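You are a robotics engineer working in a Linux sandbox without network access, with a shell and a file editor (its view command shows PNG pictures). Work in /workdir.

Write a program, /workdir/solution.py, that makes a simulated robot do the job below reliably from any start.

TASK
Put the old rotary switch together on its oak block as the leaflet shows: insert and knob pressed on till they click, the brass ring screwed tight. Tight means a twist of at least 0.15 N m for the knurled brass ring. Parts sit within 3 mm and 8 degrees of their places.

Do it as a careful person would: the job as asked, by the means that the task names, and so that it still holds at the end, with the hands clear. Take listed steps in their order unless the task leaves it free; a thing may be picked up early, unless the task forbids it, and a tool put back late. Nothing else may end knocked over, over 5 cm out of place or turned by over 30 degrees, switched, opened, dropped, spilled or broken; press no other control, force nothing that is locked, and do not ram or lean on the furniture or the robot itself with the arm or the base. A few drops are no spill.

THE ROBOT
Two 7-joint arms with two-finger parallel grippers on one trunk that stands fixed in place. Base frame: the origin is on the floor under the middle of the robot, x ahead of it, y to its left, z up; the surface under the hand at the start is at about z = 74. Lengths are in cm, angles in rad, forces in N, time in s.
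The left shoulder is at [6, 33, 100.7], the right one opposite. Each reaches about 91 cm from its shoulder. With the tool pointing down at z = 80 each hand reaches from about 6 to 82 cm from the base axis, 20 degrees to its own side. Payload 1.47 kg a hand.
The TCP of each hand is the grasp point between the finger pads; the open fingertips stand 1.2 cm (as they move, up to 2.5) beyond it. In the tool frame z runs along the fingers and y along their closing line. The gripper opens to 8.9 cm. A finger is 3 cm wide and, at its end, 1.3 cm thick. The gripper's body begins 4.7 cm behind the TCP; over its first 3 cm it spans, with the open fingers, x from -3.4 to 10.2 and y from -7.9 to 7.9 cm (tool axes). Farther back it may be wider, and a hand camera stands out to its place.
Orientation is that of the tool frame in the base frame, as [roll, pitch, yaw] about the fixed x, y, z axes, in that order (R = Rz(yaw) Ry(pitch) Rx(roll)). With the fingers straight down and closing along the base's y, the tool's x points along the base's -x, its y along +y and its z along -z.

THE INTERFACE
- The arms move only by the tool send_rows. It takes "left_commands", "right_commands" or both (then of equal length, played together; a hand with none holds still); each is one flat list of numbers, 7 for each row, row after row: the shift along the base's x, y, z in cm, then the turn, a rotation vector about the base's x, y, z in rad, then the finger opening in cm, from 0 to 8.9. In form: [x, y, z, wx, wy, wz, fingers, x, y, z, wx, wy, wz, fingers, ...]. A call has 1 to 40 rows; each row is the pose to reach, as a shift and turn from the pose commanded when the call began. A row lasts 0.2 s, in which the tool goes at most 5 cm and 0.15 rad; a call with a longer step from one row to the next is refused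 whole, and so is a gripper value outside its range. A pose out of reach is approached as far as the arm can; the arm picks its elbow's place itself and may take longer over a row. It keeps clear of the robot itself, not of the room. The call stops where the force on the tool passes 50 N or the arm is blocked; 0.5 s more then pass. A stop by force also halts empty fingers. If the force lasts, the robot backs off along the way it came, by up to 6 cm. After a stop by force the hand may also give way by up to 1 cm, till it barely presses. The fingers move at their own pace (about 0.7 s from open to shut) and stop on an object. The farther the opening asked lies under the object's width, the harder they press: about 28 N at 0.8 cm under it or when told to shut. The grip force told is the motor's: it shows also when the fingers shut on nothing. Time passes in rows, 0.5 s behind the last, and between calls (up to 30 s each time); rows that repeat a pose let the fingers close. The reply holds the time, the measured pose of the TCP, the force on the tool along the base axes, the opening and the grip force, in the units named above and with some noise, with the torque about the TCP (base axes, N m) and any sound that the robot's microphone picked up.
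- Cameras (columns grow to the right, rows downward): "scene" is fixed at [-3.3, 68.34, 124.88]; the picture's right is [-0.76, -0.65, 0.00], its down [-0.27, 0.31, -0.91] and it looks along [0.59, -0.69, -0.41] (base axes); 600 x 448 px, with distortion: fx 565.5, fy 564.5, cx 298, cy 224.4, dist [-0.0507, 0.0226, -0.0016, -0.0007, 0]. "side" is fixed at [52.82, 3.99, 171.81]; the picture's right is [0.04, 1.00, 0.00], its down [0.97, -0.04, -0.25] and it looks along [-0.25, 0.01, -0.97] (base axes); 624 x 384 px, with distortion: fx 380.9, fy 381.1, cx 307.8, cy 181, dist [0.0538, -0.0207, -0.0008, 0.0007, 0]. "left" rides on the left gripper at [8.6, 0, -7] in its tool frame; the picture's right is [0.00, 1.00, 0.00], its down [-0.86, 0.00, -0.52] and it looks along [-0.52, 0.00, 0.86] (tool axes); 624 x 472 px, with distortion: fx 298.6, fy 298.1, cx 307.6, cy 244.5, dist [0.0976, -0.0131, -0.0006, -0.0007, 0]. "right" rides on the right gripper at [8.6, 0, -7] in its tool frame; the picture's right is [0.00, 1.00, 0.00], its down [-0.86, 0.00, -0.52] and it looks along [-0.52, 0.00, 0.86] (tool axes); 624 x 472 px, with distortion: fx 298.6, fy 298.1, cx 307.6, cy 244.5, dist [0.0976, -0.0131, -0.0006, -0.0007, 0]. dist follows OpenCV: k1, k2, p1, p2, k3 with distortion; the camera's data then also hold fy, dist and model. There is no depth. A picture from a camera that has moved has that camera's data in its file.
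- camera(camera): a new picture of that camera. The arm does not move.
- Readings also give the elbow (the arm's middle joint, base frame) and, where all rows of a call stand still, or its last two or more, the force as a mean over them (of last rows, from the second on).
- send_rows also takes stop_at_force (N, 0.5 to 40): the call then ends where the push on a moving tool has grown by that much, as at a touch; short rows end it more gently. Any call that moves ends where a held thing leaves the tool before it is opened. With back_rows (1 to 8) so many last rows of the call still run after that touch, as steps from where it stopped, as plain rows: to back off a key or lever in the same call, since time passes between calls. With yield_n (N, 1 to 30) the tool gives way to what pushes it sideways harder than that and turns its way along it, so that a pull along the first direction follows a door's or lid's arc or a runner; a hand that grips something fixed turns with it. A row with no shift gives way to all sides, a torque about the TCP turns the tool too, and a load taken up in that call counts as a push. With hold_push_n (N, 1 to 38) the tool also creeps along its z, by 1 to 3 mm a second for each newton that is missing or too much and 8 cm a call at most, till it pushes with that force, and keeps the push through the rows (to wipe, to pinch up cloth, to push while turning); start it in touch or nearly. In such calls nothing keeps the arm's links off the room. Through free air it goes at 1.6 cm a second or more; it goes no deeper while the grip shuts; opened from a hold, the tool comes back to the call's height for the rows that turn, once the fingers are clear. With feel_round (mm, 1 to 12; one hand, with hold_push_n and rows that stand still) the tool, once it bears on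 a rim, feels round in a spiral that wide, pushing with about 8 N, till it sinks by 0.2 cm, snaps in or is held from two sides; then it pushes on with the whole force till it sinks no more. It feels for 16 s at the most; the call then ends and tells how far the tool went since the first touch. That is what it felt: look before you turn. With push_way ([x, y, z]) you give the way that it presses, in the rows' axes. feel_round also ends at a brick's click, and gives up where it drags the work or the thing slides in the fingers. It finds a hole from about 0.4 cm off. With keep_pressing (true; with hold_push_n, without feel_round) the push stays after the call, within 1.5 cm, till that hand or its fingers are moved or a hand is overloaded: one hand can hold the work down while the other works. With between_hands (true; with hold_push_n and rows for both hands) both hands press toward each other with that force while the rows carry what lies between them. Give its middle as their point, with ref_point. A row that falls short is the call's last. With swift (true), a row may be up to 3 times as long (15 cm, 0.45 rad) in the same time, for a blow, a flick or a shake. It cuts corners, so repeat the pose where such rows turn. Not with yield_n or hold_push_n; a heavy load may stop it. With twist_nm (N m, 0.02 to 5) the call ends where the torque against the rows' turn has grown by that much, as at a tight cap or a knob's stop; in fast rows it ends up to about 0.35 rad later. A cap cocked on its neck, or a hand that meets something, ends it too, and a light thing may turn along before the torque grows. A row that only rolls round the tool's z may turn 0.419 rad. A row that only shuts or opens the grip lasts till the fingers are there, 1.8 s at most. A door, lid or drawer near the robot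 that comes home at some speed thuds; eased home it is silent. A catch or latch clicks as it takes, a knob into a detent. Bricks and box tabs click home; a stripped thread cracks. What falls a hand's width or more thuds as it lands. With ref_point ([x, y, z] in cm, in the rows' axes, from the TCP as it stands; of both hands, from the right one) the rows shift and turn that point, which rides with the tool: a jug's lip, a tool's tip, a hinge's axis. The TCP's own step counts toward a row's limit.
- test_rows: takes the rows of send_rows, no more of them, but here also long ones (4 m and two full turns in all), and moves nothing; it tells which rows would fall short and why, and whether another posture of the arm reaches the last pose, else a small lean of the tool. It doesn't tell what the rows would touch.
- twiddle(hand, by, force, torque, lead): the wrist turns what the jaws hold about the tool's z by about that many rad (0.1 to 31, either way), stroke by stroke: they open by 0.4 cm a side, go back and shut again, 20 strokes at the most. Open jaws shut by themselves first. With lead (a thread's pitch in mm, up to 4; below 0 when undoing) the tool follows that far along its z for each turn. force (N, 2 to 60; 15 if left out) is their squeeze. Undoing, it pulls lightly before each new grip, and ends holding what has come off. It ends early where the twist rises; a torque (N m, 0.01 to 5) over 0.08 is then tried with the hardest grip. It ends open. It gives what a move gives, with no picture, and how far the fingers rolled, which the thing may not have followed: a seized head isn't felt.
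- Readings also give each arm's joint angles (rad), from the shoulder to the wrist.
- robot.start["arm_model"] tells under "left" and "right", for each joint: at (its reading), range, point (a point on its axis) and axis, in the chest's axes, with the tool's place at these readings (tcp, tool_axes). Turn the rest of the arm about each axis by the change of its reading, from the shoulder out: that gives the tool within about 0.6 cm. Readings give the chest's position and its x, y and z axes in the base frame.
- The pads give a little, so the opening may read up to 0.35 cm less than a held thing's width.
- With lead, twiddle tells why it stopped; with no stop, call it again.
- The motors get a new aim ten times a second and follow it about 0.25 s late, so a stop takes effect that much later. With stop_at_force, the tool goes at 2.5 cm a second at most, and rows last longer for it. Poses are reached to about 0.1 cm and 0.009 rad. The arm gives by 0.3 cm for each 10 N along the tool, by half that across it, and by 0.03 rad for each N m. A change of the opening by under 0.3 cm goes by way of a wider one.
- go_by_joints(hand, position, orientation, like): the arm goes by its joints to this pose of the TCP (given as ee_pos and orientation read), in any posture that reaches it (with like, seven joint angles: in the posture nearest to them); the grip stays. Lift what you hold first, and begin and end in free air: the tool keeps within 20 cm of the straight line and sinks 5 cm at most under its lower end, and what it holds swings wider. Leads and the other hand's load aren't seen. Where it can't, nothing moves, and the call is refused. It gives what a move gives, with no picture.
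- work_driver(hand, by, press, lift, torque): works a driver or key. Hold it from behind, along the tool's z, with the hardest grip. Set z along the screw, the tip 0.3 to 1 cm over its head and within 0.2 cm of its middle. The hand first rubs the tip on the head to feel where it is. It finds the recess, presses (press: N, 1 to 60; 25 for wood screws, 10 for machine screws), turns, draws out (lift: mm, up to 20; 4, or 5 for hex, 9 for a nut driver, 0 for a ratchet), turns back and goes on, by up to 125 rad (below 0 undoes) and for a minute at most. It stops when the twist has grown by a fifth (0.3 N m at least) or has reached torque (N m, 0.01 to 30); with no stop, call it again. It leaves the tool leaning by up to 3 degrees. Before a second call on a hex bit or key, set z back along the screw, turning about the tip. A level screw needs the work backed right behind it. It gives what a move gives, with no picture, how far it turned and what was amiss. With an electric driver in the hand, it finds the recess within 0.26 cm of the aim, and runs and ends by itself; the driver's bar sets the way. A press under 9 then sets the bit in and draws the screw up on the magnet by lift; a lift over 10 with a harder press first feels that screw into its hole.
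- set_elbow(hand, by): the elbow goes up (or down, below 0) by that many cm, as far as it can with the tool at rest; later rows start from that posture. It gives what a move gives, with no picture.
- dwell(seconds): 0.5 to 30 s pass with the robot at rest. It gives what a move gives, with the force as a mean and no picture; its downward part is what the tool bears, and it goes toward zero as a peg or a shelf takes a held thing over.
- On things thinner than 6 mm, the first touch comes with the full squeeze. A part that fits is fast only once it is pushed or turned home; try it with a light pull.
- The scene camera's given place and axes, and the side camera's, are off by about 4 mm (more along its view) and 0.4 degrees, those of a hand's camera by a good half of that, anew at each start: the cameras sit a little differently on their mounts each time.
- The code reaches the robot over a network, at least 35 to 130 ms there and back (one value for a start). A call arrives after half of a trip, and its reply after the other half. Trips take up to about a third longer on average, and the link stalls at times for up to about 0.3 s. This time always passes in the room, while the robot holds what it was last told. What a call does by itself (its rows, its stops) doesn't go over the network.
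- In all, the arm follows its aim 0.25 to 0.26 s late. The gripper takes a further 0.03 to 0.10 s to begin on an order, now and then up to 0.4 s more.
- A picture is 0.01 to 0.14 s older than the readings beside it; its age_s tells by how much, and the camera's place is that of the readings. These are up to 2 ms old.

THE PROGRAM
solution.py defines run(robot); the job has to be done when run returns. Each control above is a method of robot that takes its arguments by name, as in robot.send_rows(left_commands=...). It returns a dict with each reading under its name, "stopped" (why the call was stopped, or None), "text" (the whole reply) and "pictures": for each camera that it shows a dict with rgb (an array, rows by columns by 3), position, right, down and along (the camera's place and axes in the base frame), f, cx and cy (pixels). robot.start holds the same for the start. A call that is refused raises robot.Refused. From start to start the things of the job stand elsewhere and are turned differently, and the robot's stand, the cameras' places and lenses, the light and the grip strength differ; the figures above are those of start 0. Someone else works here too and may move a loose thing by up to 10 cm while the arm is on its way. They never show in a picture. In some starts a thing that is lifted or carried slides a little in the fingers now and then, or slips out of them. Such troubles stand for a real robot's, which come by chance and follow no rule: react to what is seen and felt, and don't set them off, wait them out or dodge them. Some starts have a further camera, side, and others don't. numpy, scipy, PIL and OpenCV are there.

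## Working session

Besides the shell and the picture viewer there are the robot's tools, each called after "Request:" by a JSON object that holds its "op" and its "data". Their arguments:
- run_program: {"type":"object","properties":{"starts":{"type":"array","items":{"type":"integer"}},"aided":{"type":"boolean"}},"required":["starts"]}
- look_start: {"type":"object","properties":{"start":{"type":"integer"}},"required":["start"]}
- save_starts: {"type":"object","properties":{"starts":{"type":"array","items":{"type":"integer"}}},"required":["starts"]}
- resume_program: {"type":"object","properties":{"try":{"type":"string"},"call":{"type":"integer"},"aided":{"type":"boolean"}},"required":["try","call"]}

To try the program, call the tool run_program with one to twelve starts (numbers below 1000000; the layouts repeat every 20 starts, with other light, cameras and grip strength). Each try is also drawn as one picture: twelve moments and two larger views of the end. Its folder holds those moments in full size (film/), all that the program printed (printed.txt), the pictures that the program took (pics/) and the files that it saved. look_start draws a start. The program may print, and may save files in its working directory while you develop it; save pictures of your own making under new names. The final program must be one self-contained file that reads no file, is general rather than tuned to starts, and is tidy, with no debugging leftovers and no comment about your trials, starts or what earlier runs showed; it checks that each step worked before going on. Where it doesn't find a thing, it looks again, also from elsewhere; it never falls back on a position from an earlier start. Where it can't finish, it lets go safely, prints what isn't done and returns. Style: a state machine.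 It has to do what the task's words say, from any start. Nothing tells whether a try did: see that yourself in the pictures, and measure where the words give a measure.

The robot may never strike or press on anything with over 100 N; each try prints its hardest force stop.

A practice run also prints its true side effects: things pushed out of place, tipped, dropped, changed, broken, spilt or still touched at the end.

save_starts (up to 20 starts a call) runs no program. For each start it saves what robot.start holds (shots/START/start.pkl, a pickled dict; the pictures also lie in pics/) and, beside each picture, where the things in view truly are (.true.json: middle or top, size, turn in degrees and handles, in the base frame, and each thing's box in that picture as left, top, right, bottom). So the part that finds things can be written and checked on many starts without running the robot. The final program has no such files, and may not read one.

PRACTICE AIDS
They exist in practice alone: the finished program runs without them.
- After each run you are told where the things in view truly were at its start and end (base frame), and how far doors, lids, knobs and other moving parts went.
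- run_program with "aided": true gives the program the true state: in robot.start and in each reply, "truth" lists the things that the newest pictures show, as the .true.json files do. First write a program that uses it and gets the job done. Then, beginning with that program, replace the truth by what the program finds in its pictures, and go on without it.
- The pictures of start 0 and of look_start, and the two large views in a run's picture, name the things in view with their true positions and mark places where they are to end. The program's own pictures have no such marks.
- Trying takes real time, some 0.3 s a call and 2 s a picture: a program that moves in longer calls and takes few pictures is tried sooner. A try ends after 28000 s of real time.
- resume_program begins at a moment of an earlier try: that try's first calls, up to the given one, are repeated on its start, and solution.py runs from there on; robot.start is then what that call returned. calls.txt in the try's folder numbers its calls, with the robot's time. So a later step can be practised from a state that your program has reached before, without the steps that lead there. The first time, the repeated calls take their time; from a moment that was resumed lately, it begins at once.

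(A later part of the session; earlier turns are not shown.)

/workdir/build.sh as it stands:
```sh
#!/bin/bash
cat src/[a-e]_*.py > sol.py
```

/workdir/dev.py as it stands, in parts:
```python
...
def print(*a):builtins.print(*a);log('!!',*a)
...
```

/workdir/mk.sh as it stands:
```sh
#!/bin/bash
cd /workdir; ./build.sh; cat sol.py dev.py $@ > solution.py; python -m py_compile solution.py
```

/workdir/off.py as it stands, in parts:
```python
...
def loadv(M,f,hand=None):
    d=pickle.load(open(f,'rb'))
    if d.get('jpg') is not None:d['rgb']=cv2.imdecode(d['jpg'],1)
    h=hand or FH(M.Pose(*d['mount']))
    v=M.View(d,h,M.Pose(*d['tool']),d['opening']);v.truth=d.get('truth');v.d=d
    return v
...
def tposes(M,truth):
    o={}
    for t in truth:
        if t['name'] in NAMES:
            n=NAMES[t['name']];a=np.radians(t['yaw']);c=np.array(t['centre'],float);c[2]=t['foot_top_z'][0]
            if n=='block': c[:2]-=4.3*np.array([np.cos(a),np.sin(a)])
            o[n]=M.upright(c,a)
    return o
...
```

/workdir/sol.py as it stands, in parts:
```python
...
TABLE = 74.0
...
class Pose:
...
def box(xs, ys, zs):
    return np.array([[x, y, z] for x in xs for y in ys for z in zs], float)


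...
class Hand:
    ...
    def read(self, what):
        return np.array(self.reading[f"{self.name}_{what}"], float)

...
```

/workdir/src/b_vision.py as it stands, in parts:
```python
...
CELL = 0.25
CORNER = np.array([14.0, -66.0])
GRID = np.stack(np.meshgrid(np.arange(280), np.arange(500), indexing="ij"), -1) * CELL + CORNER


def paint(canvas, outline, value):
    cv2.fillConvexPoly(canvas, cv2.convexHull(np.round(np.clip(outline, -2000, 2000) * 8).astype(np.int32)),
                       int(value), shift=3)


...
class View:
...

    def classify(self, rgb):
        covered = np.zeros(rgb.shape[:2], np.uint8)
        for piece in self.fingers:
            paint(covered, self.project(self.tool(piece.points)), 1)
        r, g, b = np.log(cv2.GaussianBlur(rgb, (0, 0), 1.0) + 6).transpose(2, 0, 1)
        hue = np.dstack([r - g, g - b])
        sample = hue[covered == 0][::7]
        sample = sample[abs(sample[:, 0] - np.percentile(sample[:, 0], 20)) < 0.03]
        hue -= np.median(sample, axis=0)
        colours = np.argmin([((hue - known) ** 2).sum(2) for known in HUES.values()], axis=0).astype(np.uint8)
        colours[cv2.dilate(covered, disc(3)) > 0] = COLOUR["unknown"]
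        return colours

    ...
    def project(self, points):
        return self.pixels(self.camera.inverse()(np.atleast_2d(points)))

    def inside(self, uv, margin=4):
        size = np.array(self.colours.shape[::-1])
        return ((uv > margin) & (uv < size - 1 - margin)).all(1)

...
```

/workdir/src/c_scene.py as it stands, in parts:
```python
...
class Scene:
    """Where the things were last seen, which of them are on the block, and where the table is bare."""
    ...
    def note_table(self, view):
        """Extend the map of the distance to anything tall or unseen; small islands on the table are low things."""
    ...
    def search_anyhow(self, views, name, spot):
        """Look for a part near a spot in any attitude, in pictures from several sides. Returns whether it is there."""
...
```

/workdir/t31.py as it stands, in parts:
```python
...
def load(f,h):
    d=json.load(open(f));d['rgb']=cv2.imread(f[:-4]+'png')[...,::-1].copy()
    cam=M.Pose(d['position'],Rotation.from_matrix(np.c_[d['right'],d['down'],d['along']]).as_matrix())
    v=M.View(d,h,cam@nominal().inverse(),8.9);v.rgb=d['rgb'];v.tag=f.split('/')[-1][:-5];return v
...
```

```bash
cd /workdir; ./mk.sh; cat > t34.py <<'E'
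import sys,glob,pickle,numpy as np,sol as M,off,re
run='073_start434';S=M.Scene();grp=[]
for f in sorted(glob.glob(f'runs/{run}/v*.pkl')):
    d=pickle.load(open(f,'rb'))
    if d['who'].startswith('survey'):S.note_table(off.loadv(M,f))
    if d['who'].startswith('look_round<ex') and d['step']=='knob':grp.append(f)
    else:
        if len(grp)>1:
            d=pickle.load(open(grp[0],'rb'));h=off.FH(M.Pose(*d['mount']));h.calibrated=True
            vs=[off.loadv(M,g,h) for g in grp[:5]];T=off.tposes(M,d['truth'] or [])
            c=vs[0].camera;spot=c.p+c.R[:,2]*(75.5-c.p[2])/c.R[2,2]
            if 'knob' in T and np.linalg.norm((spot-T['knob'].p)[:2])<6:
                S.bodies={k:M.Pose(*b) for k,b in d['bodies'].items()};S.stack=d['stack'];S.missing=set(d['missing'])
                ok=S.search_anyhow(vs,'knob',spot);print(grp[0],ok,S.bodies['knob'].p.round(1),round(S.bodies['knob'].tilt,2),T['knob'].p)
        grp=[]
E
python t34.py
```

```text
runs/073_start434/v100.pkl True [ 23.6 -14.3  76.5] 3.14 [ 23.6 -14.3  74. ]
runs/073_start434/v150.pkl True [ 23.6 -14.3  76.5] 3.13 [ 23.6 -14.3  74. ]
```

Request:
{"op": "run_program", "data": {"starts": [551], "aided": true}}

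```text
start 551: the program ran to its end; ended at 581 s after 351 calls; force stops 0; side effects: none; picture: runs/075_start551/film.png
truly, at the start (base frame, cm): oak switch block middle [39.4, -37.7, 75.5], turned -130.0 degrees; round switch cover middle [53.1, -19.1, 75.3], turned -27.0 degrees; porcelain switch insert middle [41.6, -15.6, 76.4], turned -44.0 degrees; knurled brass ring middle [47.9, -7.2, 74.4], turned 8.0 degrees; cream wing knob middle [66.2, -32.2, 75.2], turned 37.0 degrees; switch leaflet middle [73.1, -3.0, 87.3], turned -98.0 degrees
truly, at the end (base frame, cm): oak switch block middle [39.3, -37.7, 75.5], turned -141.0 degrees; round switch cover middle [42.7, -35.0, 77.4], turned -139.0 degrees; porcelain switch insert middle [42.6, -35.0, 78.5], turned 39.0 degrees; knurled brass ring middle [42.6, -35.0, 79.2], turned -85.0 degrees; cream wing knob middle [42.6, -35.0, 81.0], turned 39.0 degrees; two-hole fuse cover middle [40.0, 41.0, 75.8], turned -8.0 degrees; porcelain fuse cap middle [54.0, 44.0, 75.6], turned 90.0 degrees; slate fuse board middle [44.0, 62.0, 77.1], turned -92.0 degrees
cover: stopped (right hand): the held thing left the tool; the commanded pose is now the measured one
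The switch is put together.
sounds {'heard': 2, 'snap': 2} real 898 sim 581.2 pics 67
```

Request:
{"op": "resume_program", "data": {"try": "074_start551", "call": 53, "aided": true}}

```text
start 551: the program crashed; ended at 94 s after 0 calls; force stops 0; side effects: none; picture: runs/076_start551/film.png
truly, at the start (base frame, cm): oak switch block middle [39.4, -37.7, 75.5], turned -130.0 degrees; round switch cover middle [53.1, -19.1, 75.3], turned -27.0 degrees; porcelain switch insert middle [41.6, -15.6, 76.4], turned -44.0 degrees; knurled brass ring middle [47.9, -7.2, 74.4], turned 8.0 degrees; cream wing knob middle [66.2, -32.2, 75.2], turned 37.0 degrees; switch leaflet middle [73.1, -3.0, 87.3], turned -98.0 degrees
truly, at the end (base frame, cm): oak switch block middle [39.4, -37.7, 75.5], turned -130.0 degrees; round switch cover middle [53.1, -19.1, 75.3], turned -27.0 degrees; porcelain switch insert middle [38.0, -21.8, 76.4], turned -32.0 degrees; knurled brass ring middle [47.9, -7.2, 74.4], turned 8.0 degrees; cream wing knob middle [66.2, -32.2, 75.2], turned 37.0 degrees; two-hole fuse cover middle [40.0, 41.0, 75.8], turned -8.0 degrees; porcelain fuse cap middle [54.0, 44.0, 75.6], turned 90.0 degrees; slate fuse board middle [44.0, 62.0, 77.1], turned -92.0 degrees
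Traceback (most recent call last):
  File "solution.py", line 1687, in run
    try:_run0(robot)
        ~~~~~^^^^^^^
  File "solution.py", line 1618, in run
    Job(robot).run()
    ~~~^^^^^^^
  File "solution.py", line 1675, in _init
    def _init(J,robot):_j0(J,robot);JOB[0]=J
                       ~~~^^^^^^^^^
  File "solution.py", line 1028, in __init__
    self.hands = [Hand(robot, name, self.scene, self.sounds) for name in ("left", "right")]
                  ~~~~^^^^^^^^^^^^^^^^^^^^^^^^^^^^^^^^^^^^^^
  File "solution.py", line 803, in __init__
    picture = robot.start["pictures"][name]
              ~~~~~~~~~~~~~~~~~~~~~~~^^^^^^
KeyError: 'left'

Traceback (most recent call last):
  File "solution.py", line 1689, in run
    J=JOB[0];print('sounds',dict(J.sounds),'real',round(time.time()-t),'sim',max(h.reading['time'] for h in J.hands),'pics',NPIC[0])
                                 ^^^^^^^^
AttributeError: 'NoneType' object has no attribute 'sounds'
```

Request:
{"op": "run_program", "data": {"starts": [440,441,442,443,444,445,451,447], "aided": true}}

```text
start 440: the program ran to its end; ended at 876 s after 515 calls; force stops 0; side effects: none; picture: runs/077_start440/film.png
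truly, at the start (base frame, cm): oak switch block middle [35.3, 6.5, 75.5], turned -89.0 degrees; round switch cover middle [47.0, -7.0, 75.3], turned -103.0 degrees; porcelain switch insert middle [27.0, 9.2, 76.4], turned 18.0 degrees; knurled brass ring middle [42.3, 6.8, 74.4], turned -22.0 degrees; cream wing knob middle [46.7, -18.6, 75.2], turned 126.0 degrees; switch leaflet middle [70.2, 11.7, 87.3], turned -81.0 degrees
truly, at the end (base frame, cm): oak switch block middle [35.2, 6.3, 75.5], turned -94.0 degrees; round switch cover middle [35.5, 10.6, 77.4], turned -24.0 degrees; porcelain switch insert middle [35.5, 10.6, 78.5], turned 87.0 degrees; knurled brass ring middle [35.5, 10.6, 79.2], turned 44.0 degrees; cream wing knob middle [35.5, 10.6, 81.0], turned 87.0 degrees; two-hole fuse cover middle [35.0, 56.0, 75.8], turned -8.0 degrees
insert: left at the edge on purpose
cover: left at the edge on purpose
knob: left at the edge on purpose
The switch is put together.
sounds {'heard': 2, 'snap': 2} real 1268 sim 875.5 pics 90

start 441: the program ran to its end; ended at 751 s after 461 calls; force stops 0; side effects: none; picture: runs/077_start441/film.png
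truly, at the start (base frame, cm): oak switch block middle [42.5, -4.0, 75.5], turned -29.0 degrees; round switch cover middle [41.9, -17.8, 75.3], turned -92.0 degrees; porcelain switch insert middle [38.7, 8.3, 76.4], turned -94.0 degrees; knurled brass ring middle [30.0, 0.0, 74.4], turned 71.0 degrees; cream wing knob middle [30.9, -14.9, 75.2], turned 178.0 degrees; switch leaflet middle [68.9, 8.2, 87.3], turned -94.0 degrees
truly, at the end (base frame, cm): oak switch block middle [41.3, -3.4, 75.5], turned -42.0 degrees; round switch cover middle [38.1, -0.5, 77.4], turned -173.0 degrees; porcelain switch insert middle [38.1, -0.5, 78.5], turned 138.0 degrees; knurled brass ring middle [38.1, -0.5, 79.2], turned 9.0 degrees; cream wing knob middle [38.1, -0.5, 81.0], turned -41.0 degrees
insert: left at the edge on purpose
cover: it found no way there; nothing moved
knob: left at the edge on purpose
The switch is put together.
sounds {'heard': 2, 'snap': 2} real 1132 sim 751.0 pics 89

start 442: the program ran to its end; ended at 2725 s after 1838 calls; force stops 0; side effects: switch insert on the floor; picture: runs/077_start442/film.png
truly, at the start (base frame, cm): oak switch block middle [51.5, 5.6, 75.5], turned 68.0 degrees; round switch cover middle [45.4, -19.7, 75.3], turned 96.0 degrees; porcelain switch insert middle [39.6, -7.5, 76.4], turned 20.0 degrees; knurled brass ring middle [50.5, 20.9, 74.4], turned -42.0 degrees; cream wing knob middle [37.7, 2.4, 75.2], turned -109.0 degrees; two-hole fuse cover middle [45.0, 46.0, 75.8], turned -8.0 degrees; porcelain fuse cap middle [59.0, 49.0, 75.6], turned 90.0 degrees; switch leaflet middle [77.4, -6.2, 87.3], turned -80.0 degrees
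truly, at the end (base frame, cm): oak switch block middle [51.5, 5.6, 75.5], turned 68.0 degrees; round switch cover middle [45.4, -19.7, 75.3], turned 96.0 degrees; porcelain switch insert middle [10.8, -16.6, 6.1], turned 21.0 degrees; knurled brass ring middle [50.5, 20.9, 74.4], turned -42.0 degrees; cream wing knob middle [37.7, 2.4, 75.2], turned -109.0 degrees; two-hole fuse cover middle [45.0, 46.0, 75.8], turned -8.0 degrees; porcelain fuse cap middle [59.0, 49.0, 75.6], turned 90.0 degrees
insert: left at the edge on purpose
insert: it found no way there; nothing moved
insert: it found no way there; nothing moved
insert: it found no way there; nothing moved
insert: the insert is nowhere to be seen
insert: the insert is nowhere to be seen
Not done: insert, cover, ring, screw, knob, check
sounds {'heard': 1, 'thud': 1} real 3478 sim 2725.3 pics 422

start 443: the program ran to its end; ended at 915 s after 562 calls; force stops 0; side effects: none; picture: runs/077_start443/film.png
truly, at the start (base frame, cm): oak switch block middle [51.4, -7.1, 75.5], turned -14.0 degrees; round switch cover middle [56.9, 6.7, 75.3], turned 157.0 degrees; porcelain switch insert middle [58.6, 24.4, 76.4], turned 143.0 degrees; knurled brass ring middle [31.3, 29.7, 74.4], turned -167.0 degrees; cream wing knob middle [37.6, -15.4, 75.2], turned -56.0 degrees; two-hole fuse cover middle [40.0, 56.0, 75.8], turned -8.0 degrees; porcelain fuse cap middle [54.0, 59.0, 75.6], turned 90.0 degrees; switch leaflet middle [75.5, 7.5, 87.3], turned -88.0 degrees
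truly, at the end (base frame, cm): oak switch block middle [51.2, -7.3, 75.5], turned -23.0 degrees; round switch cover middle [47.3, -5.6, 77.4], turned 91.0 degrees; porcelain switch insert middle [47.2, -5.6, 78.5], turned -23.0 degrees; knurled brass ring middle [47.2, -5.6, 79.2], turned 98.0 degrees; cream wing knob middle [47.2, -5.6, 81.0], turned -24.0 degrees; two-hole fuse cover middle [40.0, 56.0, 75.8], turned -8.0 degrees; porcelain fuse cap middle [54.0, 59.0, 75.6], turned 90.0 degrees
insert: left at the edge on purpose
cover: left at the edge on purpose
knob: left at the edge on purpose
The switch is put together.
sounds {'heard': 2, 'snap': 2} real 1316 sim 915.0 pics 100

start 444: the program ran to its end; ended at 689 s after 427 calls; force stops 0; side effects: none; picture: runs/077_start444/film.png
truly, at the start (base frame, cm): oak switch block middle [53.2, -14.9, 75.5], turned -80.0 degrees; round switch cover middle [42.0, -36.2, 75.3], turned -94.0 degrees; porcelain switch insert middle [36.2, -7.8, 76.4], turned -18.0 degrees; knurled brass ring middle [36.3, 6.7, 74.4], turned 171.0 degrees; cream wing knob middle [41.4, -16.6, 75.2], turned 142.0 degrees; switch leaflet middle [72.8, -8.0, 87.3], turned -100.0 degrees; two-hole fuse cover middle [40.0, 41.0, 75.8], turned -8.0 degrees; porcelain fuse cap middle [54.0, 44.0, 75.6], turned 90.0 degrees
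truly, at the end (base frame, cm): oak switch block middle [53.2, -15.9, 75.5], turned -91.0 degrees; round switch cover middle [53.2, -11.6, 77.4], turned -46.0 degrees; porcelain switch insert middle [53.3, -11.6, 78.5], turned 89.0 degrees; knurled brass ring middle [53.3, -11.6, 79.2], turned -54.0 degrees; cream wing knob middle [53.3, -11.6, 81.0], turned -91.0 degrees; two-hole fuse cover middle [40.0, 41.0, 75.8], turned -8.0 degrees; porcelain fuse cap middle [54.0, 44.0, 75.6], turned 90.0 degrees; slate fuse board middle [44.0, 62.0, 77.1], turned -92.0 degrees
insert: left at the edge on purpose
cover: left at the edge on purpose
cover: found no footing for the cover
knob: stopped (right hand): the held thing left the tool; the commanded pose is now the measured one
The switch is put together.
sounds {'heard': 2, 'snap': 2} real 1030 sim 689.4 pics 82

start 445: the program ran to its end; ended at 561 s after 354 calls; force stops 0; side effects: none; picture: runs/077_start445/film.png
truly, at the start (base frame, cm): oak switch block middle [31.6, -6.4, 75.5], turned -83.0 degrees; round switch cover middle [33.4, -22.8, 75.3], turned -30.0 degrees; porcelain switch insert middle [40.5, -0.9, 76.4], turned 131.0 degrees; knurled brass ring middle [49.9, -24.6, 74.4], turned -104.0 degrees; cream wing knob middle [39.9, -10.0, 75.2], turned -92.0 degrees; switch leaflet middle [64.1, 1.0, 87.3], turned -93.0 degrees
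truly, at the end (base frame, cm): oak switch block middle [31.8, -6.7, 75.5], turned -95.0 degrees; round switch cover middle [32.1, -2.4, 77.4], turned -66.0 degrees; porcelain switch insert middle [32.1, -2.4, 78.5], turned 86.0 degrees; knurled brass ring middle [32.1, -2.4, 79.2], turned 120.0 degrees; cream wing knob middle [32.1, -2.4, 81.0], turned 85.0 degrees; two-hole fuse cover middle [35.0, 46.0, 75.8], turned -8.0 degrees
insert: it found no way there; nothing moved
ring: left at the edge on purpose
knob: left at the edge on purpose
The switch is put together.
sounds {'heard': 2, 'snap': 2} real 843 sim 560.8 pics 69

start 451: the program ran to its end; ended at 863 s after 505 calls; force stops 0; side effects: none; picture: runs/077_start451/film.png
truly, at the start (base frame, cm): oak switch block middle [39.4, -37.8, 75.5], turned -130.0 degrees; round switch cover middle [53.1, -19.1, 75.3], turned -27.0 degrees; porcelain switch insert middle [41.6, -15.6, 76.4], turned -44.0 degrees; knurled brass ring middle [47.9, -7.2, 74.4], turned 8.0 degrees; cream wing knob middle [66.2, -32.2, 75.2], turned 37.0 degrees; switch leaflet middle [73.1, -3.1, 87.3], turned -98.0 degrees
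truly, at the end (base frame, cm): oak switch block middle [38.8, -37.9, 75.5], turned -143.0 degrees; round switch cover middle [42.2, -35.3, 77.4], turned -38.0 degrees; porcelain switch insert middle [42.2, -35.3, 78.5], turned 38.0 degrees; knurled brass ring middle [42.2, -35.3, 79.2], turned 52.0 degrees; cream wing knob middle [42.2, -35.3, 81.0], turned -143.0 degrees
insert: left at the edge on purpose
cover: left at the edge on purpose
knob: left at the edge on purpose
The switch is put together.
sounds {'heard': 2, 'snap': 2} real 1238 sim 863.1 pics 91

start 447: the program ran to its end; ended at 909 s after 522 calls; force stops 0; side effects: none; picture: runs/077_start447/film.png
truly, at the start (base frame, cm): oak switch block middle [47.7, -9.1, 75.5], turned 65.0 degrees; round switch cover middle [46.6, -24.7, 75.3], turned -19.0 degrees; porcelain switch insert middle [41.4, 6.0, 76.4], turned -90.0 degrees; knurled brass ring middle [52.1, 4.0, 74.4], turned 2.0 degrees; cream wing knob middle [31.3, -1.5, 75.2], turned -6.0 degrees; switch leaflet middle [73.2, 5.9, 87.3], turned -94.0 degrees; two-hole fuse cover middle [40.0, 46.0, 75.8], turned -8.0 degrees; porcelain fuse cap middle [54.0, 49.0, 75.6], turned 90.0 degrees
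truly, at the end (base frame, cm): oak switch block middle [47.9, -9.3, 75.5], turned 60.0 degrees; round switch cover middle [45.8, -13.0, 77.4], turned 83.0 degrees; porcelain switch insert middle [45.8, -13.0, 78.5], turned -121.0 degrees; knurled brass ring middle [45.8, -13.0, 79.2], turned 160.0 degrees; cream wing knob middle [45.8, -13.0, 81.0], turned -120.0 degrees; two-hole fuse cover middle [40.0, 46.0, 75.8], turned -8.0 degrees; porcelain fuse cap middle [54.0, 49.0, 75.6], turned 90.0 degrees; slate fuse board middle [44.0, 67.0, 77.1], turned -92.0 degrees
insert: left at the edge on purpose
cover: left at the edge on purpose
knob: the knob is not in sight
knob: it found no way there; nothing moved
The switch is put together.
sounds {'heard': 2, 'snap': 2} real 1310 sim 909.1 pics 98
```

```bash
cd /workdir; grep -n -A14 'DROP' runs/077_start442/log.txt | cut -c1-260 | head -24; echo; grep -n -B9 -A3 'no footing' runs/077_start444/log.txt | cut -c1-260; echo; grep -n -B3 'found no way' runs/077_start44[127]/log.txt runs/077_start445/log.txt | cut -c1-250 | head -40; grep -h DROP runs/077_*/log.txt | wc -l
```

```text
61:DROP insert edge 14.0 [ 18.2 -10.8  82.9] -1.28
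62-  [62] l swing<travel [29.54, -9.53, 86.03] y-157 F[-0.6, 1.2, -1.7] Tz0.01 o4.55 g28 E[11, 24, 128] j1.5 block=[49.89, 1.61, 74.0]/68/0 insert=[29.5, -9.6, 83.4]/-34/0 inhand=[-0.07, 0.05, 2.63] 
63-  [64] l swing<travel [19.49, -11.66, 86.0] y148 F[-0.3, -0.3, -0.9] Tz0.02 o4.55 g28 E[9, 24, 129] j0.7 block=[49.89, 1.61, 74.0]/68/0 insert=[19.4, -11.6, 83.3]/-89/0 inhand=[-0.12, -0.0, 2.7] 
64-  [66] l swing<travel [19.56, -11.72, 86.01] y148 F[-0.2, -0.1, -1.0] Tz-0.03 o4.55 g28 E[13, 19, 126] j0.5 block=[49.89, 1.61, 74.0]/68/0 insert=[19.4, -11.7, 82.3]/-91/24 inhand=[1.39, 0.06, 3.44] 
65-  [67] l swing<travel [19.55, -11.73, 85.98] y148 F[0.2, -0.1, -1.1] Tz-0.01 o4.55 g28 E[17, 12, 119] j0.4 block=[49.89, 1.61, 74.0]/68/0 insert=[19.4, -11.6, 81.8]/-99/49 inhand=[3.02, -0.04, 2.89] 
66-  [68] l swing<travel [19.55, -11.7, 86.01] y148 F[-1.2, 0.7, -0.1] Tz-0.01 o4.55 g28 E[22, 9, 107] j0.5 block=[49.89, 1.61, 74.0]/68/0 insert=[19.4, -11.6, 82.2]/-112/73 inhand=[3.6, 0.01, 1.26] 
67-  [71] l move<_align [19.61, -11.74, 82.9] y148 F[-0.8, 0.1, -0.9] Tz0.0 o4.55 g28 E[22, 8, 106] j0.5 block=[49.89, 1.61, 74.0]/68/0 insert=[19.4, -11.6, 79.1]/-112/73 inhand=[3.57, 0.01, 1.33] 
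68-  [72] l grip<_align [19.61, -11.74, 82.91] y148 F[-0.2, 0.3, 0.4] Tz0.06 o6.55 g0 E[22, 8, 106] j0.5 block=[49.89, 1.61, 74.0]/68/0 insert=[10.3, -15.7, 1.9]/-15/125 | heard: thud
69-  [74] l _align<<module> [19.61, -11.74, 82.91] y148 F[0.6, -0.2, -0.2] Tz-0.02 o6.55 g0 E[22, 8, 106] j0.5 block=[49.89, 1.61, 74.0]/68/0 insert=[10.8, -16.6, 2.8]/22/122 
70-!! insert: left at the edge on purpose
71-== RECOVER insert clicks 0 turns 0.00
72-  [76] l grip<back_off [19.62, -11.74, 82.91] y148 F[0.2, -1.0, 0.4] Tz0.04 o8.11 g0 E[22, 8, 106] j0.5 block=[49.89, 1.61, 74.0]/68/0 insert=[10.8, -16.6, 2.8]/22/122 
73-  [77] l move<rise [19.61, -11.72, 87.07] y148 F[-0.2, 0.9, -0.1] Tz-0.01 o8.11 g0 E[22, 9, 108] j0.5 block=[49.89, 1.61, 74.0]/68/0 insert=[10.8, -16.6, 2.8]/22/122 
74-== LOCATE insert clicks 0 turns 0.00
75-  [79] l swing<travel [19.65, -11.72, 87.06] y148 F[1.3, -0.5, 0.1] Tz0.01 o8.11 g0 E[17, 13, 119] j0.4 block=[49.89, 1.61, 74.0]/68/0 insert=[10.8, -16.6, 2.8]/22/122 

252-  [289] r swing<travel [37.77, -15.44, 92.5] y125 F[1.3, 0.2, -0.2] Tz-0.02 o8.85 g0 E[1, -32, 130] j1.3 block=[52.55, -10.57, 74.0]/-80/0 cover=[39.6, 1.9, 84.8]/-121/31 
253-  [291] r swing<travel [33.88, -23.28, 96.69] y143 F[0.0, -0.8, 0.3] Tz0.04 o8.85 g0 E[-8, -31, 127] j0.8 block=[52.55, -10.57, 74.0]/-80/0 cover=[39.6, 1.9, 84.8]/-121/31 
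254-  [292] r swing<travel [29.94, -31.13, 100.89] y157 F[-0.3, -0.1, -0.1] Tz-0.01 o8.85 g0 E[-13, -30, 124] j0.4 block=[52.55, -10.57, 74.0]/-80/0 cover=[39.6, 1.9, 84.8]/-121/31 
255-  [293] r swing<travel [25.99, -39.03, 105.08] y163 F[-0.7, 0.3, -0.1] Tz-0.02 o8.85 g0 E[-14, -27, 122] j0.0 block=[52.55, -10.57, 74.0]/-80/0 cover=[39.6, 1.9, 84.8]/-121/31 
256-  [295] l move<hand_over [39.56, 2.34, 88.63] y-167 F[0.0, 0.1, -0.1] Tz-0.01 o5.31 g28 E[11, 29, 130] j1.0 block=[52.55, -10.57, 74.0]/-80/0 cover=[39.5, 2.3, 86.5]/-117/1 inhand=[-0.06, 0.01, 2.13] 
257-== SET_DOWN cover clicks 1 turns 0.00
258-  [299] l swing<travel [42.81, 5.15, 87.3] y113 F[-0.2, 0.3, 0.0] Tz-0.01 o5.31 g28 E[13, 28, 129] j-0.5 block=[52.55, -10.57, 74.0]/-80/0 cover=[42.8, 5.2, 85.2]/164/1 inhand=[-0.05, -0.01, 2.1] 
259-  [301] l swing<travel [46.03, 8.0, 86.01] y34 F[0.9, -0.1, -0.5] Tz0.02 o5.31 g27 E[14, 28, 129] j-2.0 block=[52.55, -10.57, 74.0]/-80/0 cover=[46.1, 8.0, 83.9]/84/0 inhand=[-0.06, -0.04, 2.11] 
260-  [305] l move<set_down [46.03, 7.98, 79.11] y34 F[-0.1, -0.2, 2.8] Tz-0.01 o0.0 g23 E[18, 26, 127] j-2.0 block=[52.55, -10.57, 74.0]/-80/0 cover=[45.9, 7.8, 74.0]/77/0 inhand=[0.21, -0.09, 5.11] | stopped in row 17 (left hand): the force on the tool chang
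261:!! cover: found no footing for the cover
262-== RECOVER cover clicks 1 turns 0.00
263-  [306] l grip<back_off [46.11, 7.91, 79.17] y34 F[-0.4, -0.9, 3.1] Tz-0.03 o1.47 g0 E[18, 26, 127] j-2.0 block=[52.55, -10.57, 74.0]/-80/0 cover=[45.9, 8.0, 74.0]/77/0 inhand=[0.12, 0.19, 5.17] 
264-  [308] l move<rise [46.01, 8.05, 86.99] y34 F[0.2, -0.1, -0.2] Tz0.02 o1.47 g0 E[14, 28, 129] j-2.0 block=[52.55, -10.57, 74.0]/-80/0 cover=[45.8, 8.0, 74.0]/77/0 

runs/077_start441/log.txt-227-DROP cover edge 22.25 [ 26.3 -16.5  83.4] -1.33
runs/077_start441/log.txt-228-  [257] r swing<travel [33.36, -16.82, 85.98] y-38 F[0.4, 0.5, -0.5] Tz0.0 o5.31 g21 E[-1, -32, 130] j-2.1 block=[38.74, -1.92, 74.0]/-29/0 cover=[33.4, -16.8, 83.5]/-86/0 inhand=[-0.02, 0.04, 2.48] 
runs/077_start441/log.txt-229-  [258] r swing<travel [25.02, -15.88, 86.03] y-29 F[0.0, -0.1, -0.1] Tz-0.02 o5.31 g21 E[-11, -32, 125] j-2.3 block=[38.74, -1.92, 74.0]/-29/0 cover=[25.0, -15.9, 83.5]/-76/0 inhand=[0.01, -0.02, 2.53] 
runs/077_start441/log.txt:230:!! cover: it found no way there; nothing moved
--
runs/077_start442/log.txt-359-  [461] l grip<look_round [26.0, 39.01, 105.0] y-163 F[0.0, 0.6, -0.4] Tz-0.02 o8.88 g0 E[-14, 27, 122] j0.0 block=[49.89, 1.61, 74.0]/68/0 insert=[10.8, -16.6, 2.8]/22/122 
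runs/077_start442/log.txt-360-  [463] l swing<travel [24.02, 32.33, 98.7] y-135 F[0.6, 0.4, -0.4] Tz0.02 o8.88 g0 E[-18, 29, 118] j0.7 block=[49.89, 1.61, 74.0]/68/0 insert=[10.8, -16.6, 2.8]/22/122 
runs/077_start442/log.txt-361-  [464] l swing<travel [22.1, 25.57, 92.42] y-112 F[-0.3, -0.5, -0.7] Tz0.0 o8.88 g0 E[-20, 30, 114] j1.2 block=[49.89, 1.61, 74.0]/68/0 insert=[10.8, -16.6, 2.8]/22/122 
runs/077_start442/log.txt:362:!! insert: it found no way there; nothing moved
--
runs/077_start442/log.txt-667-  [877] l grip<look_round [36.11, -8.11, 86.13] y77 F[0.2, -0.2, 0.0] Tz0.03 o8.88 g0 E[14, 23, 128] j-0.8 block=[49.89, 1.61, 74.0]/68/0 insert=[10.8, -16.6, 2.8]/21/122 
runs/077_start442/log.txt-668-  [880] l swing<travel [30.27, -0.66, 86.13] y123 F[-0.2, 0.3, -0.7] Tz0.03 o8.88 g0 E[7, 31, 130] j-0.1 block=[49.89, 1.61, 74.0]/68/0 insert=[10.8, -16.6, 2.8]/21/122 
runs/077_start442/log.txt-669-  [882] l swing<travel [24.46, 6.66, 86.17] y169 F[0.1, 0.8, 0.0] Tz-0.02 o8.88 g0 E[-11, 32, 125] j0.4 block=[49.89, 1.61, 74.0]/68/0 insert=[10.8, -16.6, 2.8]/21/122 
runs/077_start442/log.txt:670:!! insert: it found no way there; nothing moved
--
runs/077_start442/log.txt-960-  [1288] l swing<travel [22.09, 23.54, 92.38] y-117 F[0.8, 1.0, 0.3] Tz-0.03 o8.88 g0 E[-20, 31, 115] j1.2 block=[49.89, 1.61, 74.0]/68/0 insert=[10.8, -16.6, 2.8]/21/122 
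runs/077_start442/log.txt-961-  [1290] l swing<travel [20.19, 15.77, 86.13] y-91 F[-1.0, -0.3, -0.4] Tz0.0 o8.88 g0 E[-19, 31, 116] j1.8 block=[49.89, 1.61, 74.0]/68/0 insert=[10.8, -16.6, 2.8]/21/122 
runs/077_start442/log.txt-962-  LOOK v204 look_round<examine
runs/077_start442/log.txt:963:!! insert: it found no way there; nothing moved
--
runs/077_start447/log.txt-658-  [781] r swing<travel [37.41, 9.42, 86.06] y138 F[0.0, 0.3, 0.1] Tz0.04 o0.98 g22 E[15, -22, 127] j1.7 block=[45.85, -13.02, 74.0]/60/0 knob=[37.4, 9.4, 82.5]/-42/0 inhand=[0.02, 0.02, 3.56] 
runs/077_start447/log.txt-659-  [782] r swing<travel [28.68, 11.3, 85.94] y167 F[-0.5, 0.3, -0.4] Tz-0.01 o0.98 g22 E[12, -23, 128] j1.3 block=[45.85, -13.02, 74.0]/60/0 knob=[28.6, 11.3, 82.4]/-13/0 inhand=[-0.07, 0.03, 3.54] 
runs/077_start447/log.txt-660-  [784] r swing<travel [28.76, 11.33, 85.99] y167 F[-0.5, -0.6, 0.7] Tz0.02 o0.98 g22 E[10, -22, 128] j1.8 block=[45.85, -13.02, 74.0]/60/0 knob=[29.6, 11.1, 82.0]/-13/23 inhand=[-0.74, 0.03, 4.02] 
runs/077_start447/log.txt:661:!! knob: it found no way there; nothing moved
--
runs/077_start445/log.txt-62-  [69] r swing<travel [32.78, 2.38, 85.98] y-18 F[0.4, -0.5, -0.7] Tz0.06 o4.57 g28 E[11, -28, 130] j-1.9 block=[31.08, -2.13, 74.0]/-83/0 insert=[32.8, 2.4, 83.2]/106/0 inhand=[-0.03, 0.03, 2.78] 
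runs/077_start445/log.txt-63-  [71] r swing<travel [25.0, 5.59, 85.98] y-42 F[-0.1, -0.2, -0.9] Tz0.0 o4.57 g28 E[9, -28, 130] j-1.3 block=[31.08, -2.13, 74.0]/-83/0 insert=[25.0, 5.6, 83.2]/82/0 inhand=[0.02, 0.0, 2.78] 
runs/077_start445/log.txt-64-  [72] r swing<travel [25.04, 5.6, 86.02] y-42 F[0.3, -0.1, -1.4] Tz-0.01 o4.57 g28 E[9, -24, 129] j-0.8 block=[31.08, -2.13, 74.0]/-83/0 insert=[25.2, 5.5, 82.1]/79/26 inhand=[1.53, 0.02, 3.61] 
runs/077_start445/log.txt:65:!! insert: it found no way there; nothing moved
22
```

```bash
cd /workdir; cat > t35.py <<'E'
import sys,glob,pickle,numpy as np,cv2,sol as M,off
pal=np.array([[0,120,0],[255,255,255],[150,220,255],[30,100,200],[20,20,110],[0,220,220],[255,0,0],[60,60,60]],np.uint8)
S=M.Scene();a=[];b=[];c=[]
for f in sorted(glob.glob('runs/077_start442/v*.pkl'))[:4]:
    v=off.loadv(M,f);S.note_table(v)
    a.append(cv2.resize(v.d['rgb'][...,::-1],(400,300)));b.append(cv2.resize(pal[v.colours],(400,300),interpolation=0))
    im=np.dstack([S.bare*200,(S.room<0)*120,S.bare*200]).astype(np.uint8)[::-1,::-1];c.append(cv2.resize(im,(400,224),interpolation=0))
cv2.imwrite('tmp/g.png',np.vstack([np.hstack(x) for x in (a,b,c)]))
E
python t35.py; grep -h DROP runs/077_*/log.txt
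```

```text
DROP insert edge 22.0 [ 26.6 -26.5  81.1] -1.11
DROP cover edge 22.0 [ 26.9 -23.   81.5] -1.14
DROP knob edge 22.0 [26.2 -8.3 76.8] 1.0
DROP insert edge 22.25 [ 26.1 -13.4  83.8] -1.36
DROP cover edge 22.25 [ 26.3 -16.5  83.4] -1.33
DROP knob edge 22.25 [25.9 -1.1 78. ] 1.28
DROP insert edge 14.0 [ 18.2 -10.8  82.9] -1.28
DROP insert edge 27.0 [32.3 15.1 77.3] 1.1
DROP cover edge 27.0 [31.2 19.  83.6] -1.35
DROP knob edge 27.0 [32.1 11.3 80.4] -1.04
DROP insert edge 27.0 [32.6 -6.6 77.2] 1.08
DROP cover edge 27.0 [ 31.2 -24.1  83.2] -1.31
DROP knob edge 27.0 [31.   6.6 77. ] 1.19
DROP insert edge 22.0 [26.4  4.5 83.7] -1.35
DROP ring edge 22.0 [25.8  3.8 76.7] 1.07
DROP knob edge 22.0 [27.  11.6 83.2] -1.31
DROP insert edge 27.25 [32.5 -2.8 77.3] 1.05
DROP cover edge 27.25 [ 31.7 -11.2  82.2] -1.21
DROP knob edge 27.0 [31.  10.9 76.9] 1.18
DROP insert edge 27.25 [31.9 -2.  80.8] -1.08
DROP cover edge 27.25 [31.8  1.3 77.6] 1.02
DROP knob edge 27.25 [ 32.6 -32.   77.8] 1.27
```

View /workdir/tmp/g.png

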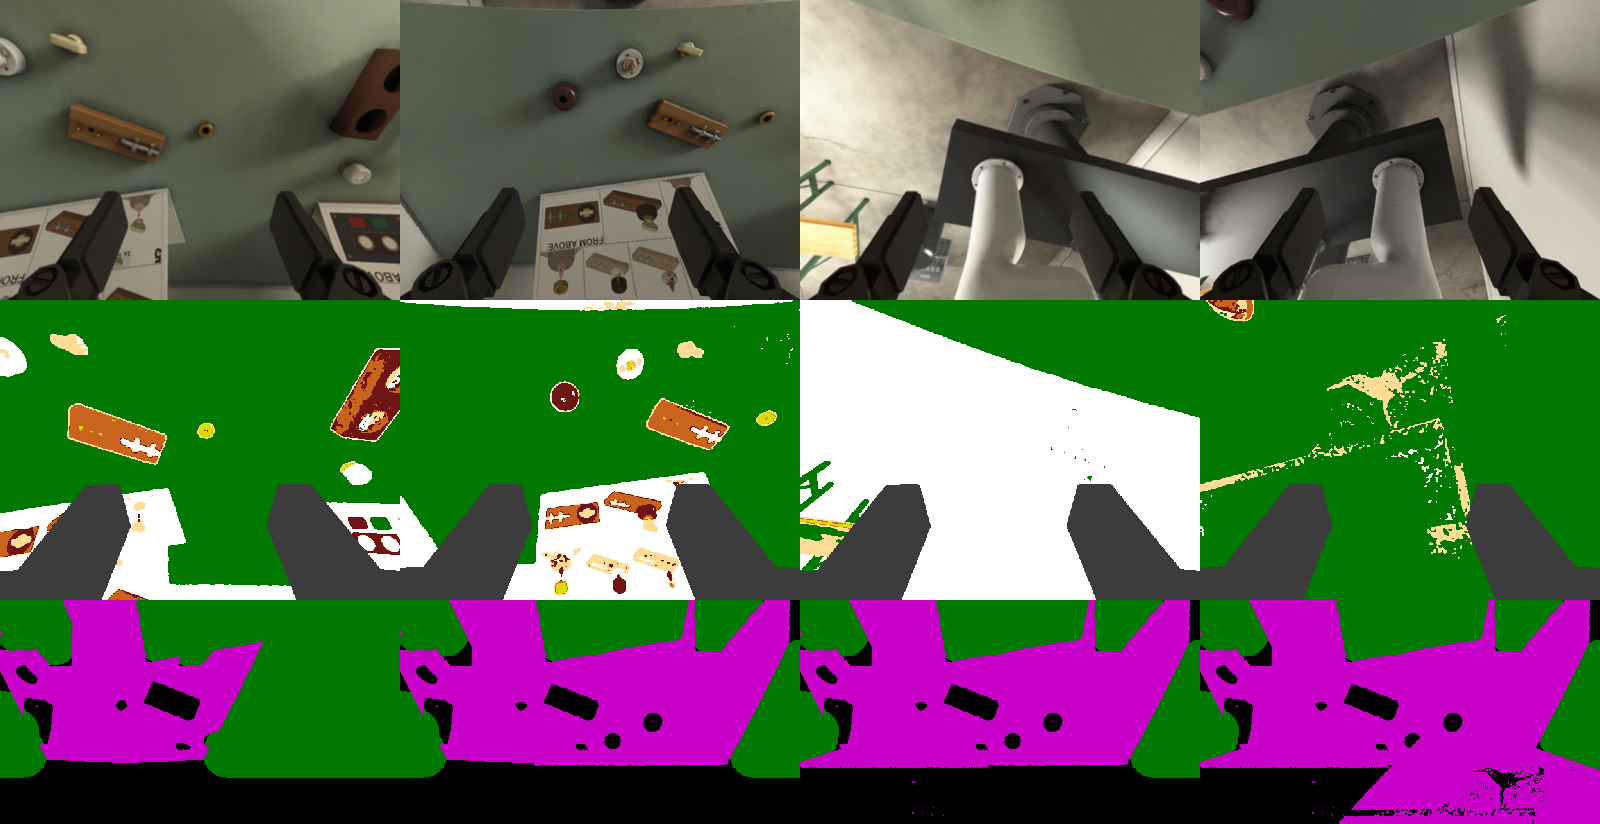

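```bash
cd /workdir; cp sol.py sol_prev.py; python - <<'E'
s=open('src/b_vision.py').read()
old=s[s.index("    def classify(self, rgb):"):s.index("        colours = np.argmin(")]
new='''    def classify(self, rgb):
        """The table's hue is the greenest of which there is much, in the picture or where the table's middle lies."""
        covered = np.zeros(rgb.shape[:2], np.uint8)
        for piece in self.fingers:
            paint(covered, self.project(self.tool(piece.points)), 1)
        r, g, b = np.log(cv2.GaussianBlur(rgb, (0, 0), 1.0) + 6).transpose(2, 0, 1)
        hue, uv = np.dstack([r - g, g - b]), self.project(MIDDLE)
        u, v = uv[self.inside(uv)].astype(int).T
        sample, middle = hue[covered == 0][::7], hue[v, u][covered[v, u] == 0]
        greenest = min(np.percentile(hues[:, 0], 20) for hues in (sample, middle) if len(hues) > 200)
        hue -= np.median(sample[abs(sample[:, 0] - greenest) < 0.03], axis=0)
'''
s=s.replace(old,new)
s=s.replace('''size = np.array(self.colours.shape[::-1])''','''size = np.array(self.channels.shape[1::-1])''')
s=s.replace('''indexing="ij"), -1) * CELL + CORNER
''','''indexing="ij"), -1) * CELL + CORNER
MIDDLE = box(np.arange(30, 56, 0.5), np.arange(-45, 45, 0.5), (TABLE,))
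''')
open('src/b_vision.py','w').write(s)
E
./build.sh; python lint.py; cat > t36.py <<'E'
import sys,glob,pickle,numpy as np,cv2,sol as M,sol_prev as P,off
pal=np.array([[0,120,0],[255,255,255],[150,220,255],[30,100,200],[20,20,110],[0,220,220],[255,0,0],[60,60,60]],np.uint8)
fs=sorted(glob.glob('runs/07[357]_*/v*.pkl'));fs=[f for f in fs if '442' not in f or int(f[-7:-4])<60][::2];D=[]
for f in fs:
    a,b=off.loadv(M,f),off.loadv(P,f);D.append((a.colours!=b.colours).mean())
D=np.array(D);print(len(D),np.percentile(D,[50,90,95,99]).round(4),(D>0.02).sum(),(D>0.1).sum())
o=np.argsort(-D);k=int((D>0.1).sum());pick=list(o[:k][::max(1,k//4)][:4])+list(o[k:k+4]);cols=[]
for i in pick:
    a,b=off.loadv(M,fs[i]),off.loadv(P,fs[i]);print(fs[i],a.d['who'],D[i].round(3))
    cols.append(np.vstack([cv2.resize(x,(230,174),interpolation=0) for x in (a.d['rgb'][...,::-1],pal[b.colours],pal[a.colours])]))
cv2.imwrite('tmp/g.png',np.hstack(cols))
E
time python t36.py
```

```text
undefined set()
never read {'CHECK'}
long [] lines 1621
885 [0.     0.0001 0.0002 0.0016] 2 2
runs/073_start432/v003.pkl survey<<module> 0.689
runs/073_start437/v003.pkl survey<<module> 0.677
runs/077_start442/v024.pkl find<locate 0.006
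runs/077_start442/v046.pkl look_round<examine 0.004
runs/077_start442/v014.pkl look_round<examine 0.004
runs/077_start442/v048.pkl look_round<examine 0.003
real	2m55.735s
user	2m40.136s
sys	0m15.460s
```

View /workdir/tmp/g.png

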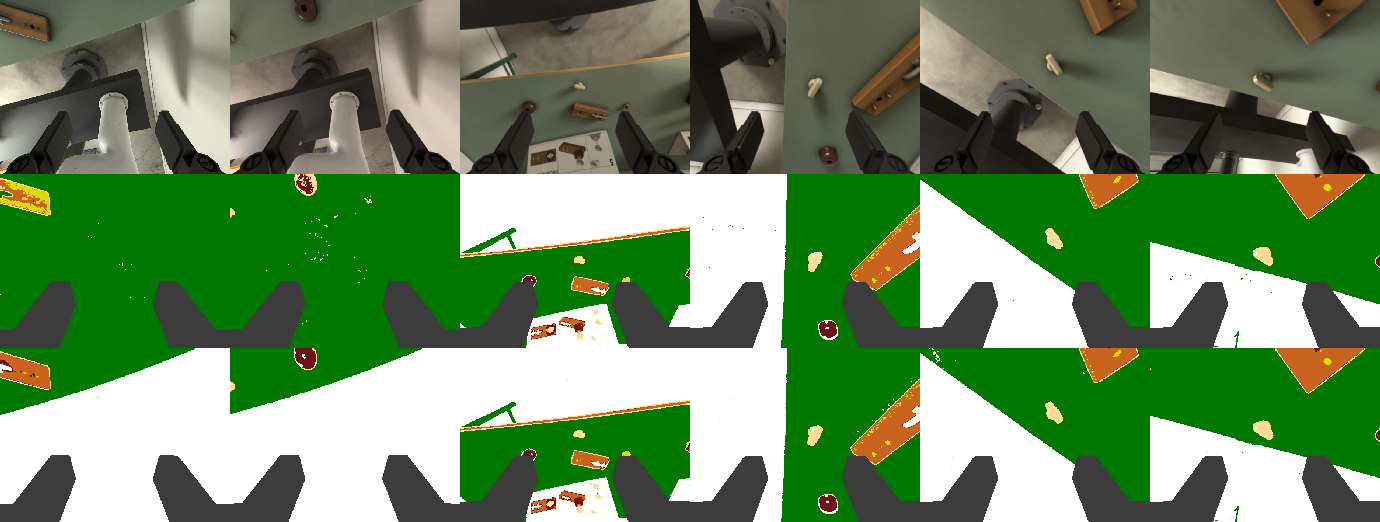

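```bash
cd /workdir; cp sol.py solution.py; cp sol.py sol_078.py; rm -rf src_078; cp -r src src_078; sed -n 36,140p runs/074_start541/calls.txt | awk '{printf "%s:%s:%s ", $1,$2,substr($4,1,4)}'; echo; grep -l "did not go on" runs/*/printed.txt | tr '\n' ' '
```

```text
36:56.9:send 37:56.9:came 38:60.8:send 39:60.9:came 40:62.7:send 41:64.5:send 42:66.1:send 43:69.2:go_b 44:71.9:go_b 45:74.7:go_b 46:76.1:send 47:76.2:came 48:78.0:send 49:78.0:came 50:79.5:send 51:81.3:send 52:83.5:send 53:101.0:send 54:102.6:send 55:103.6:go_b 56:105.0:send 57:105.1:came 58:111.9:send 59:112.9:go_b 60:114.3:send 61:114.3:came 62:116.1:send 63:116.2:came 64:117.8:send 65:119.0:send 66:120.2:send 67:121.4:send 68:122.8:send 69:125.0:send 70:132.1:send 71:133.7:send 72:136.1:go_b 73:137.5:go_b 74:141.3:send 75:144.5:send 76:145.7:send 77:147.3:send 78:149.2:go_b 79:150.6:go_b 80:152.1:go_b 81:153.5:go_b 82:154.6:go_b 83:156.7:go_b 84:158.8:go_b 85:158.9:came 86:161.5:go_b 87:163.6:go_b 88:164.8:send 89:166.7:go_b 90:168.1:go_b 91:169.6:go_b 92:171.1:go_b 93:172.6:go_b 94:172.7:came 95:174.6:go_b 96:174.7:came 97:177.3:go_b 98:178.7:go_b 99:180.7:send 100:180.8:came 101:182.3:send 102:183.6:go_b 103:183.8:came 104:186.4:go_b 105:186.5:came 106:190.8:send 107:193.3:go_b 108:195.7:go_b 109:195.8:came 110:197.5:send 111:197.6:came 112:201.5:send 113:201.6:came 114:203.1:send 115:204.9:send 116:206.5:send 117:207.9:go_b 118:209.2:go_b 119:210.6:send 120:210.7:came 121:217.3:send 122:218.4:go_b 123:219.8:send 124:219.9:came 125:221.7:send 126:221.7:came 127:223.3:send 128:224.5:send 129:226.3:send 130:228.5:send 131:233.4:send 132:234.7:send 133:236.3:send 134:236.3:came 135:239.2:send 136:242.0:go_b 137:244.6:go_b 138:247.2:go_b 139:247.3:came 140:248.9:send 
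runs/020_start14/printed.txt runs/032_start10/printed.txt runs/032_start15/printed.txt runs/032_start7/printed.txt runs/049_start408/printed.txt runs/059_start301/printed.txt runs/073_start428/printed.txt runs/074_start541/printed.txt 
```

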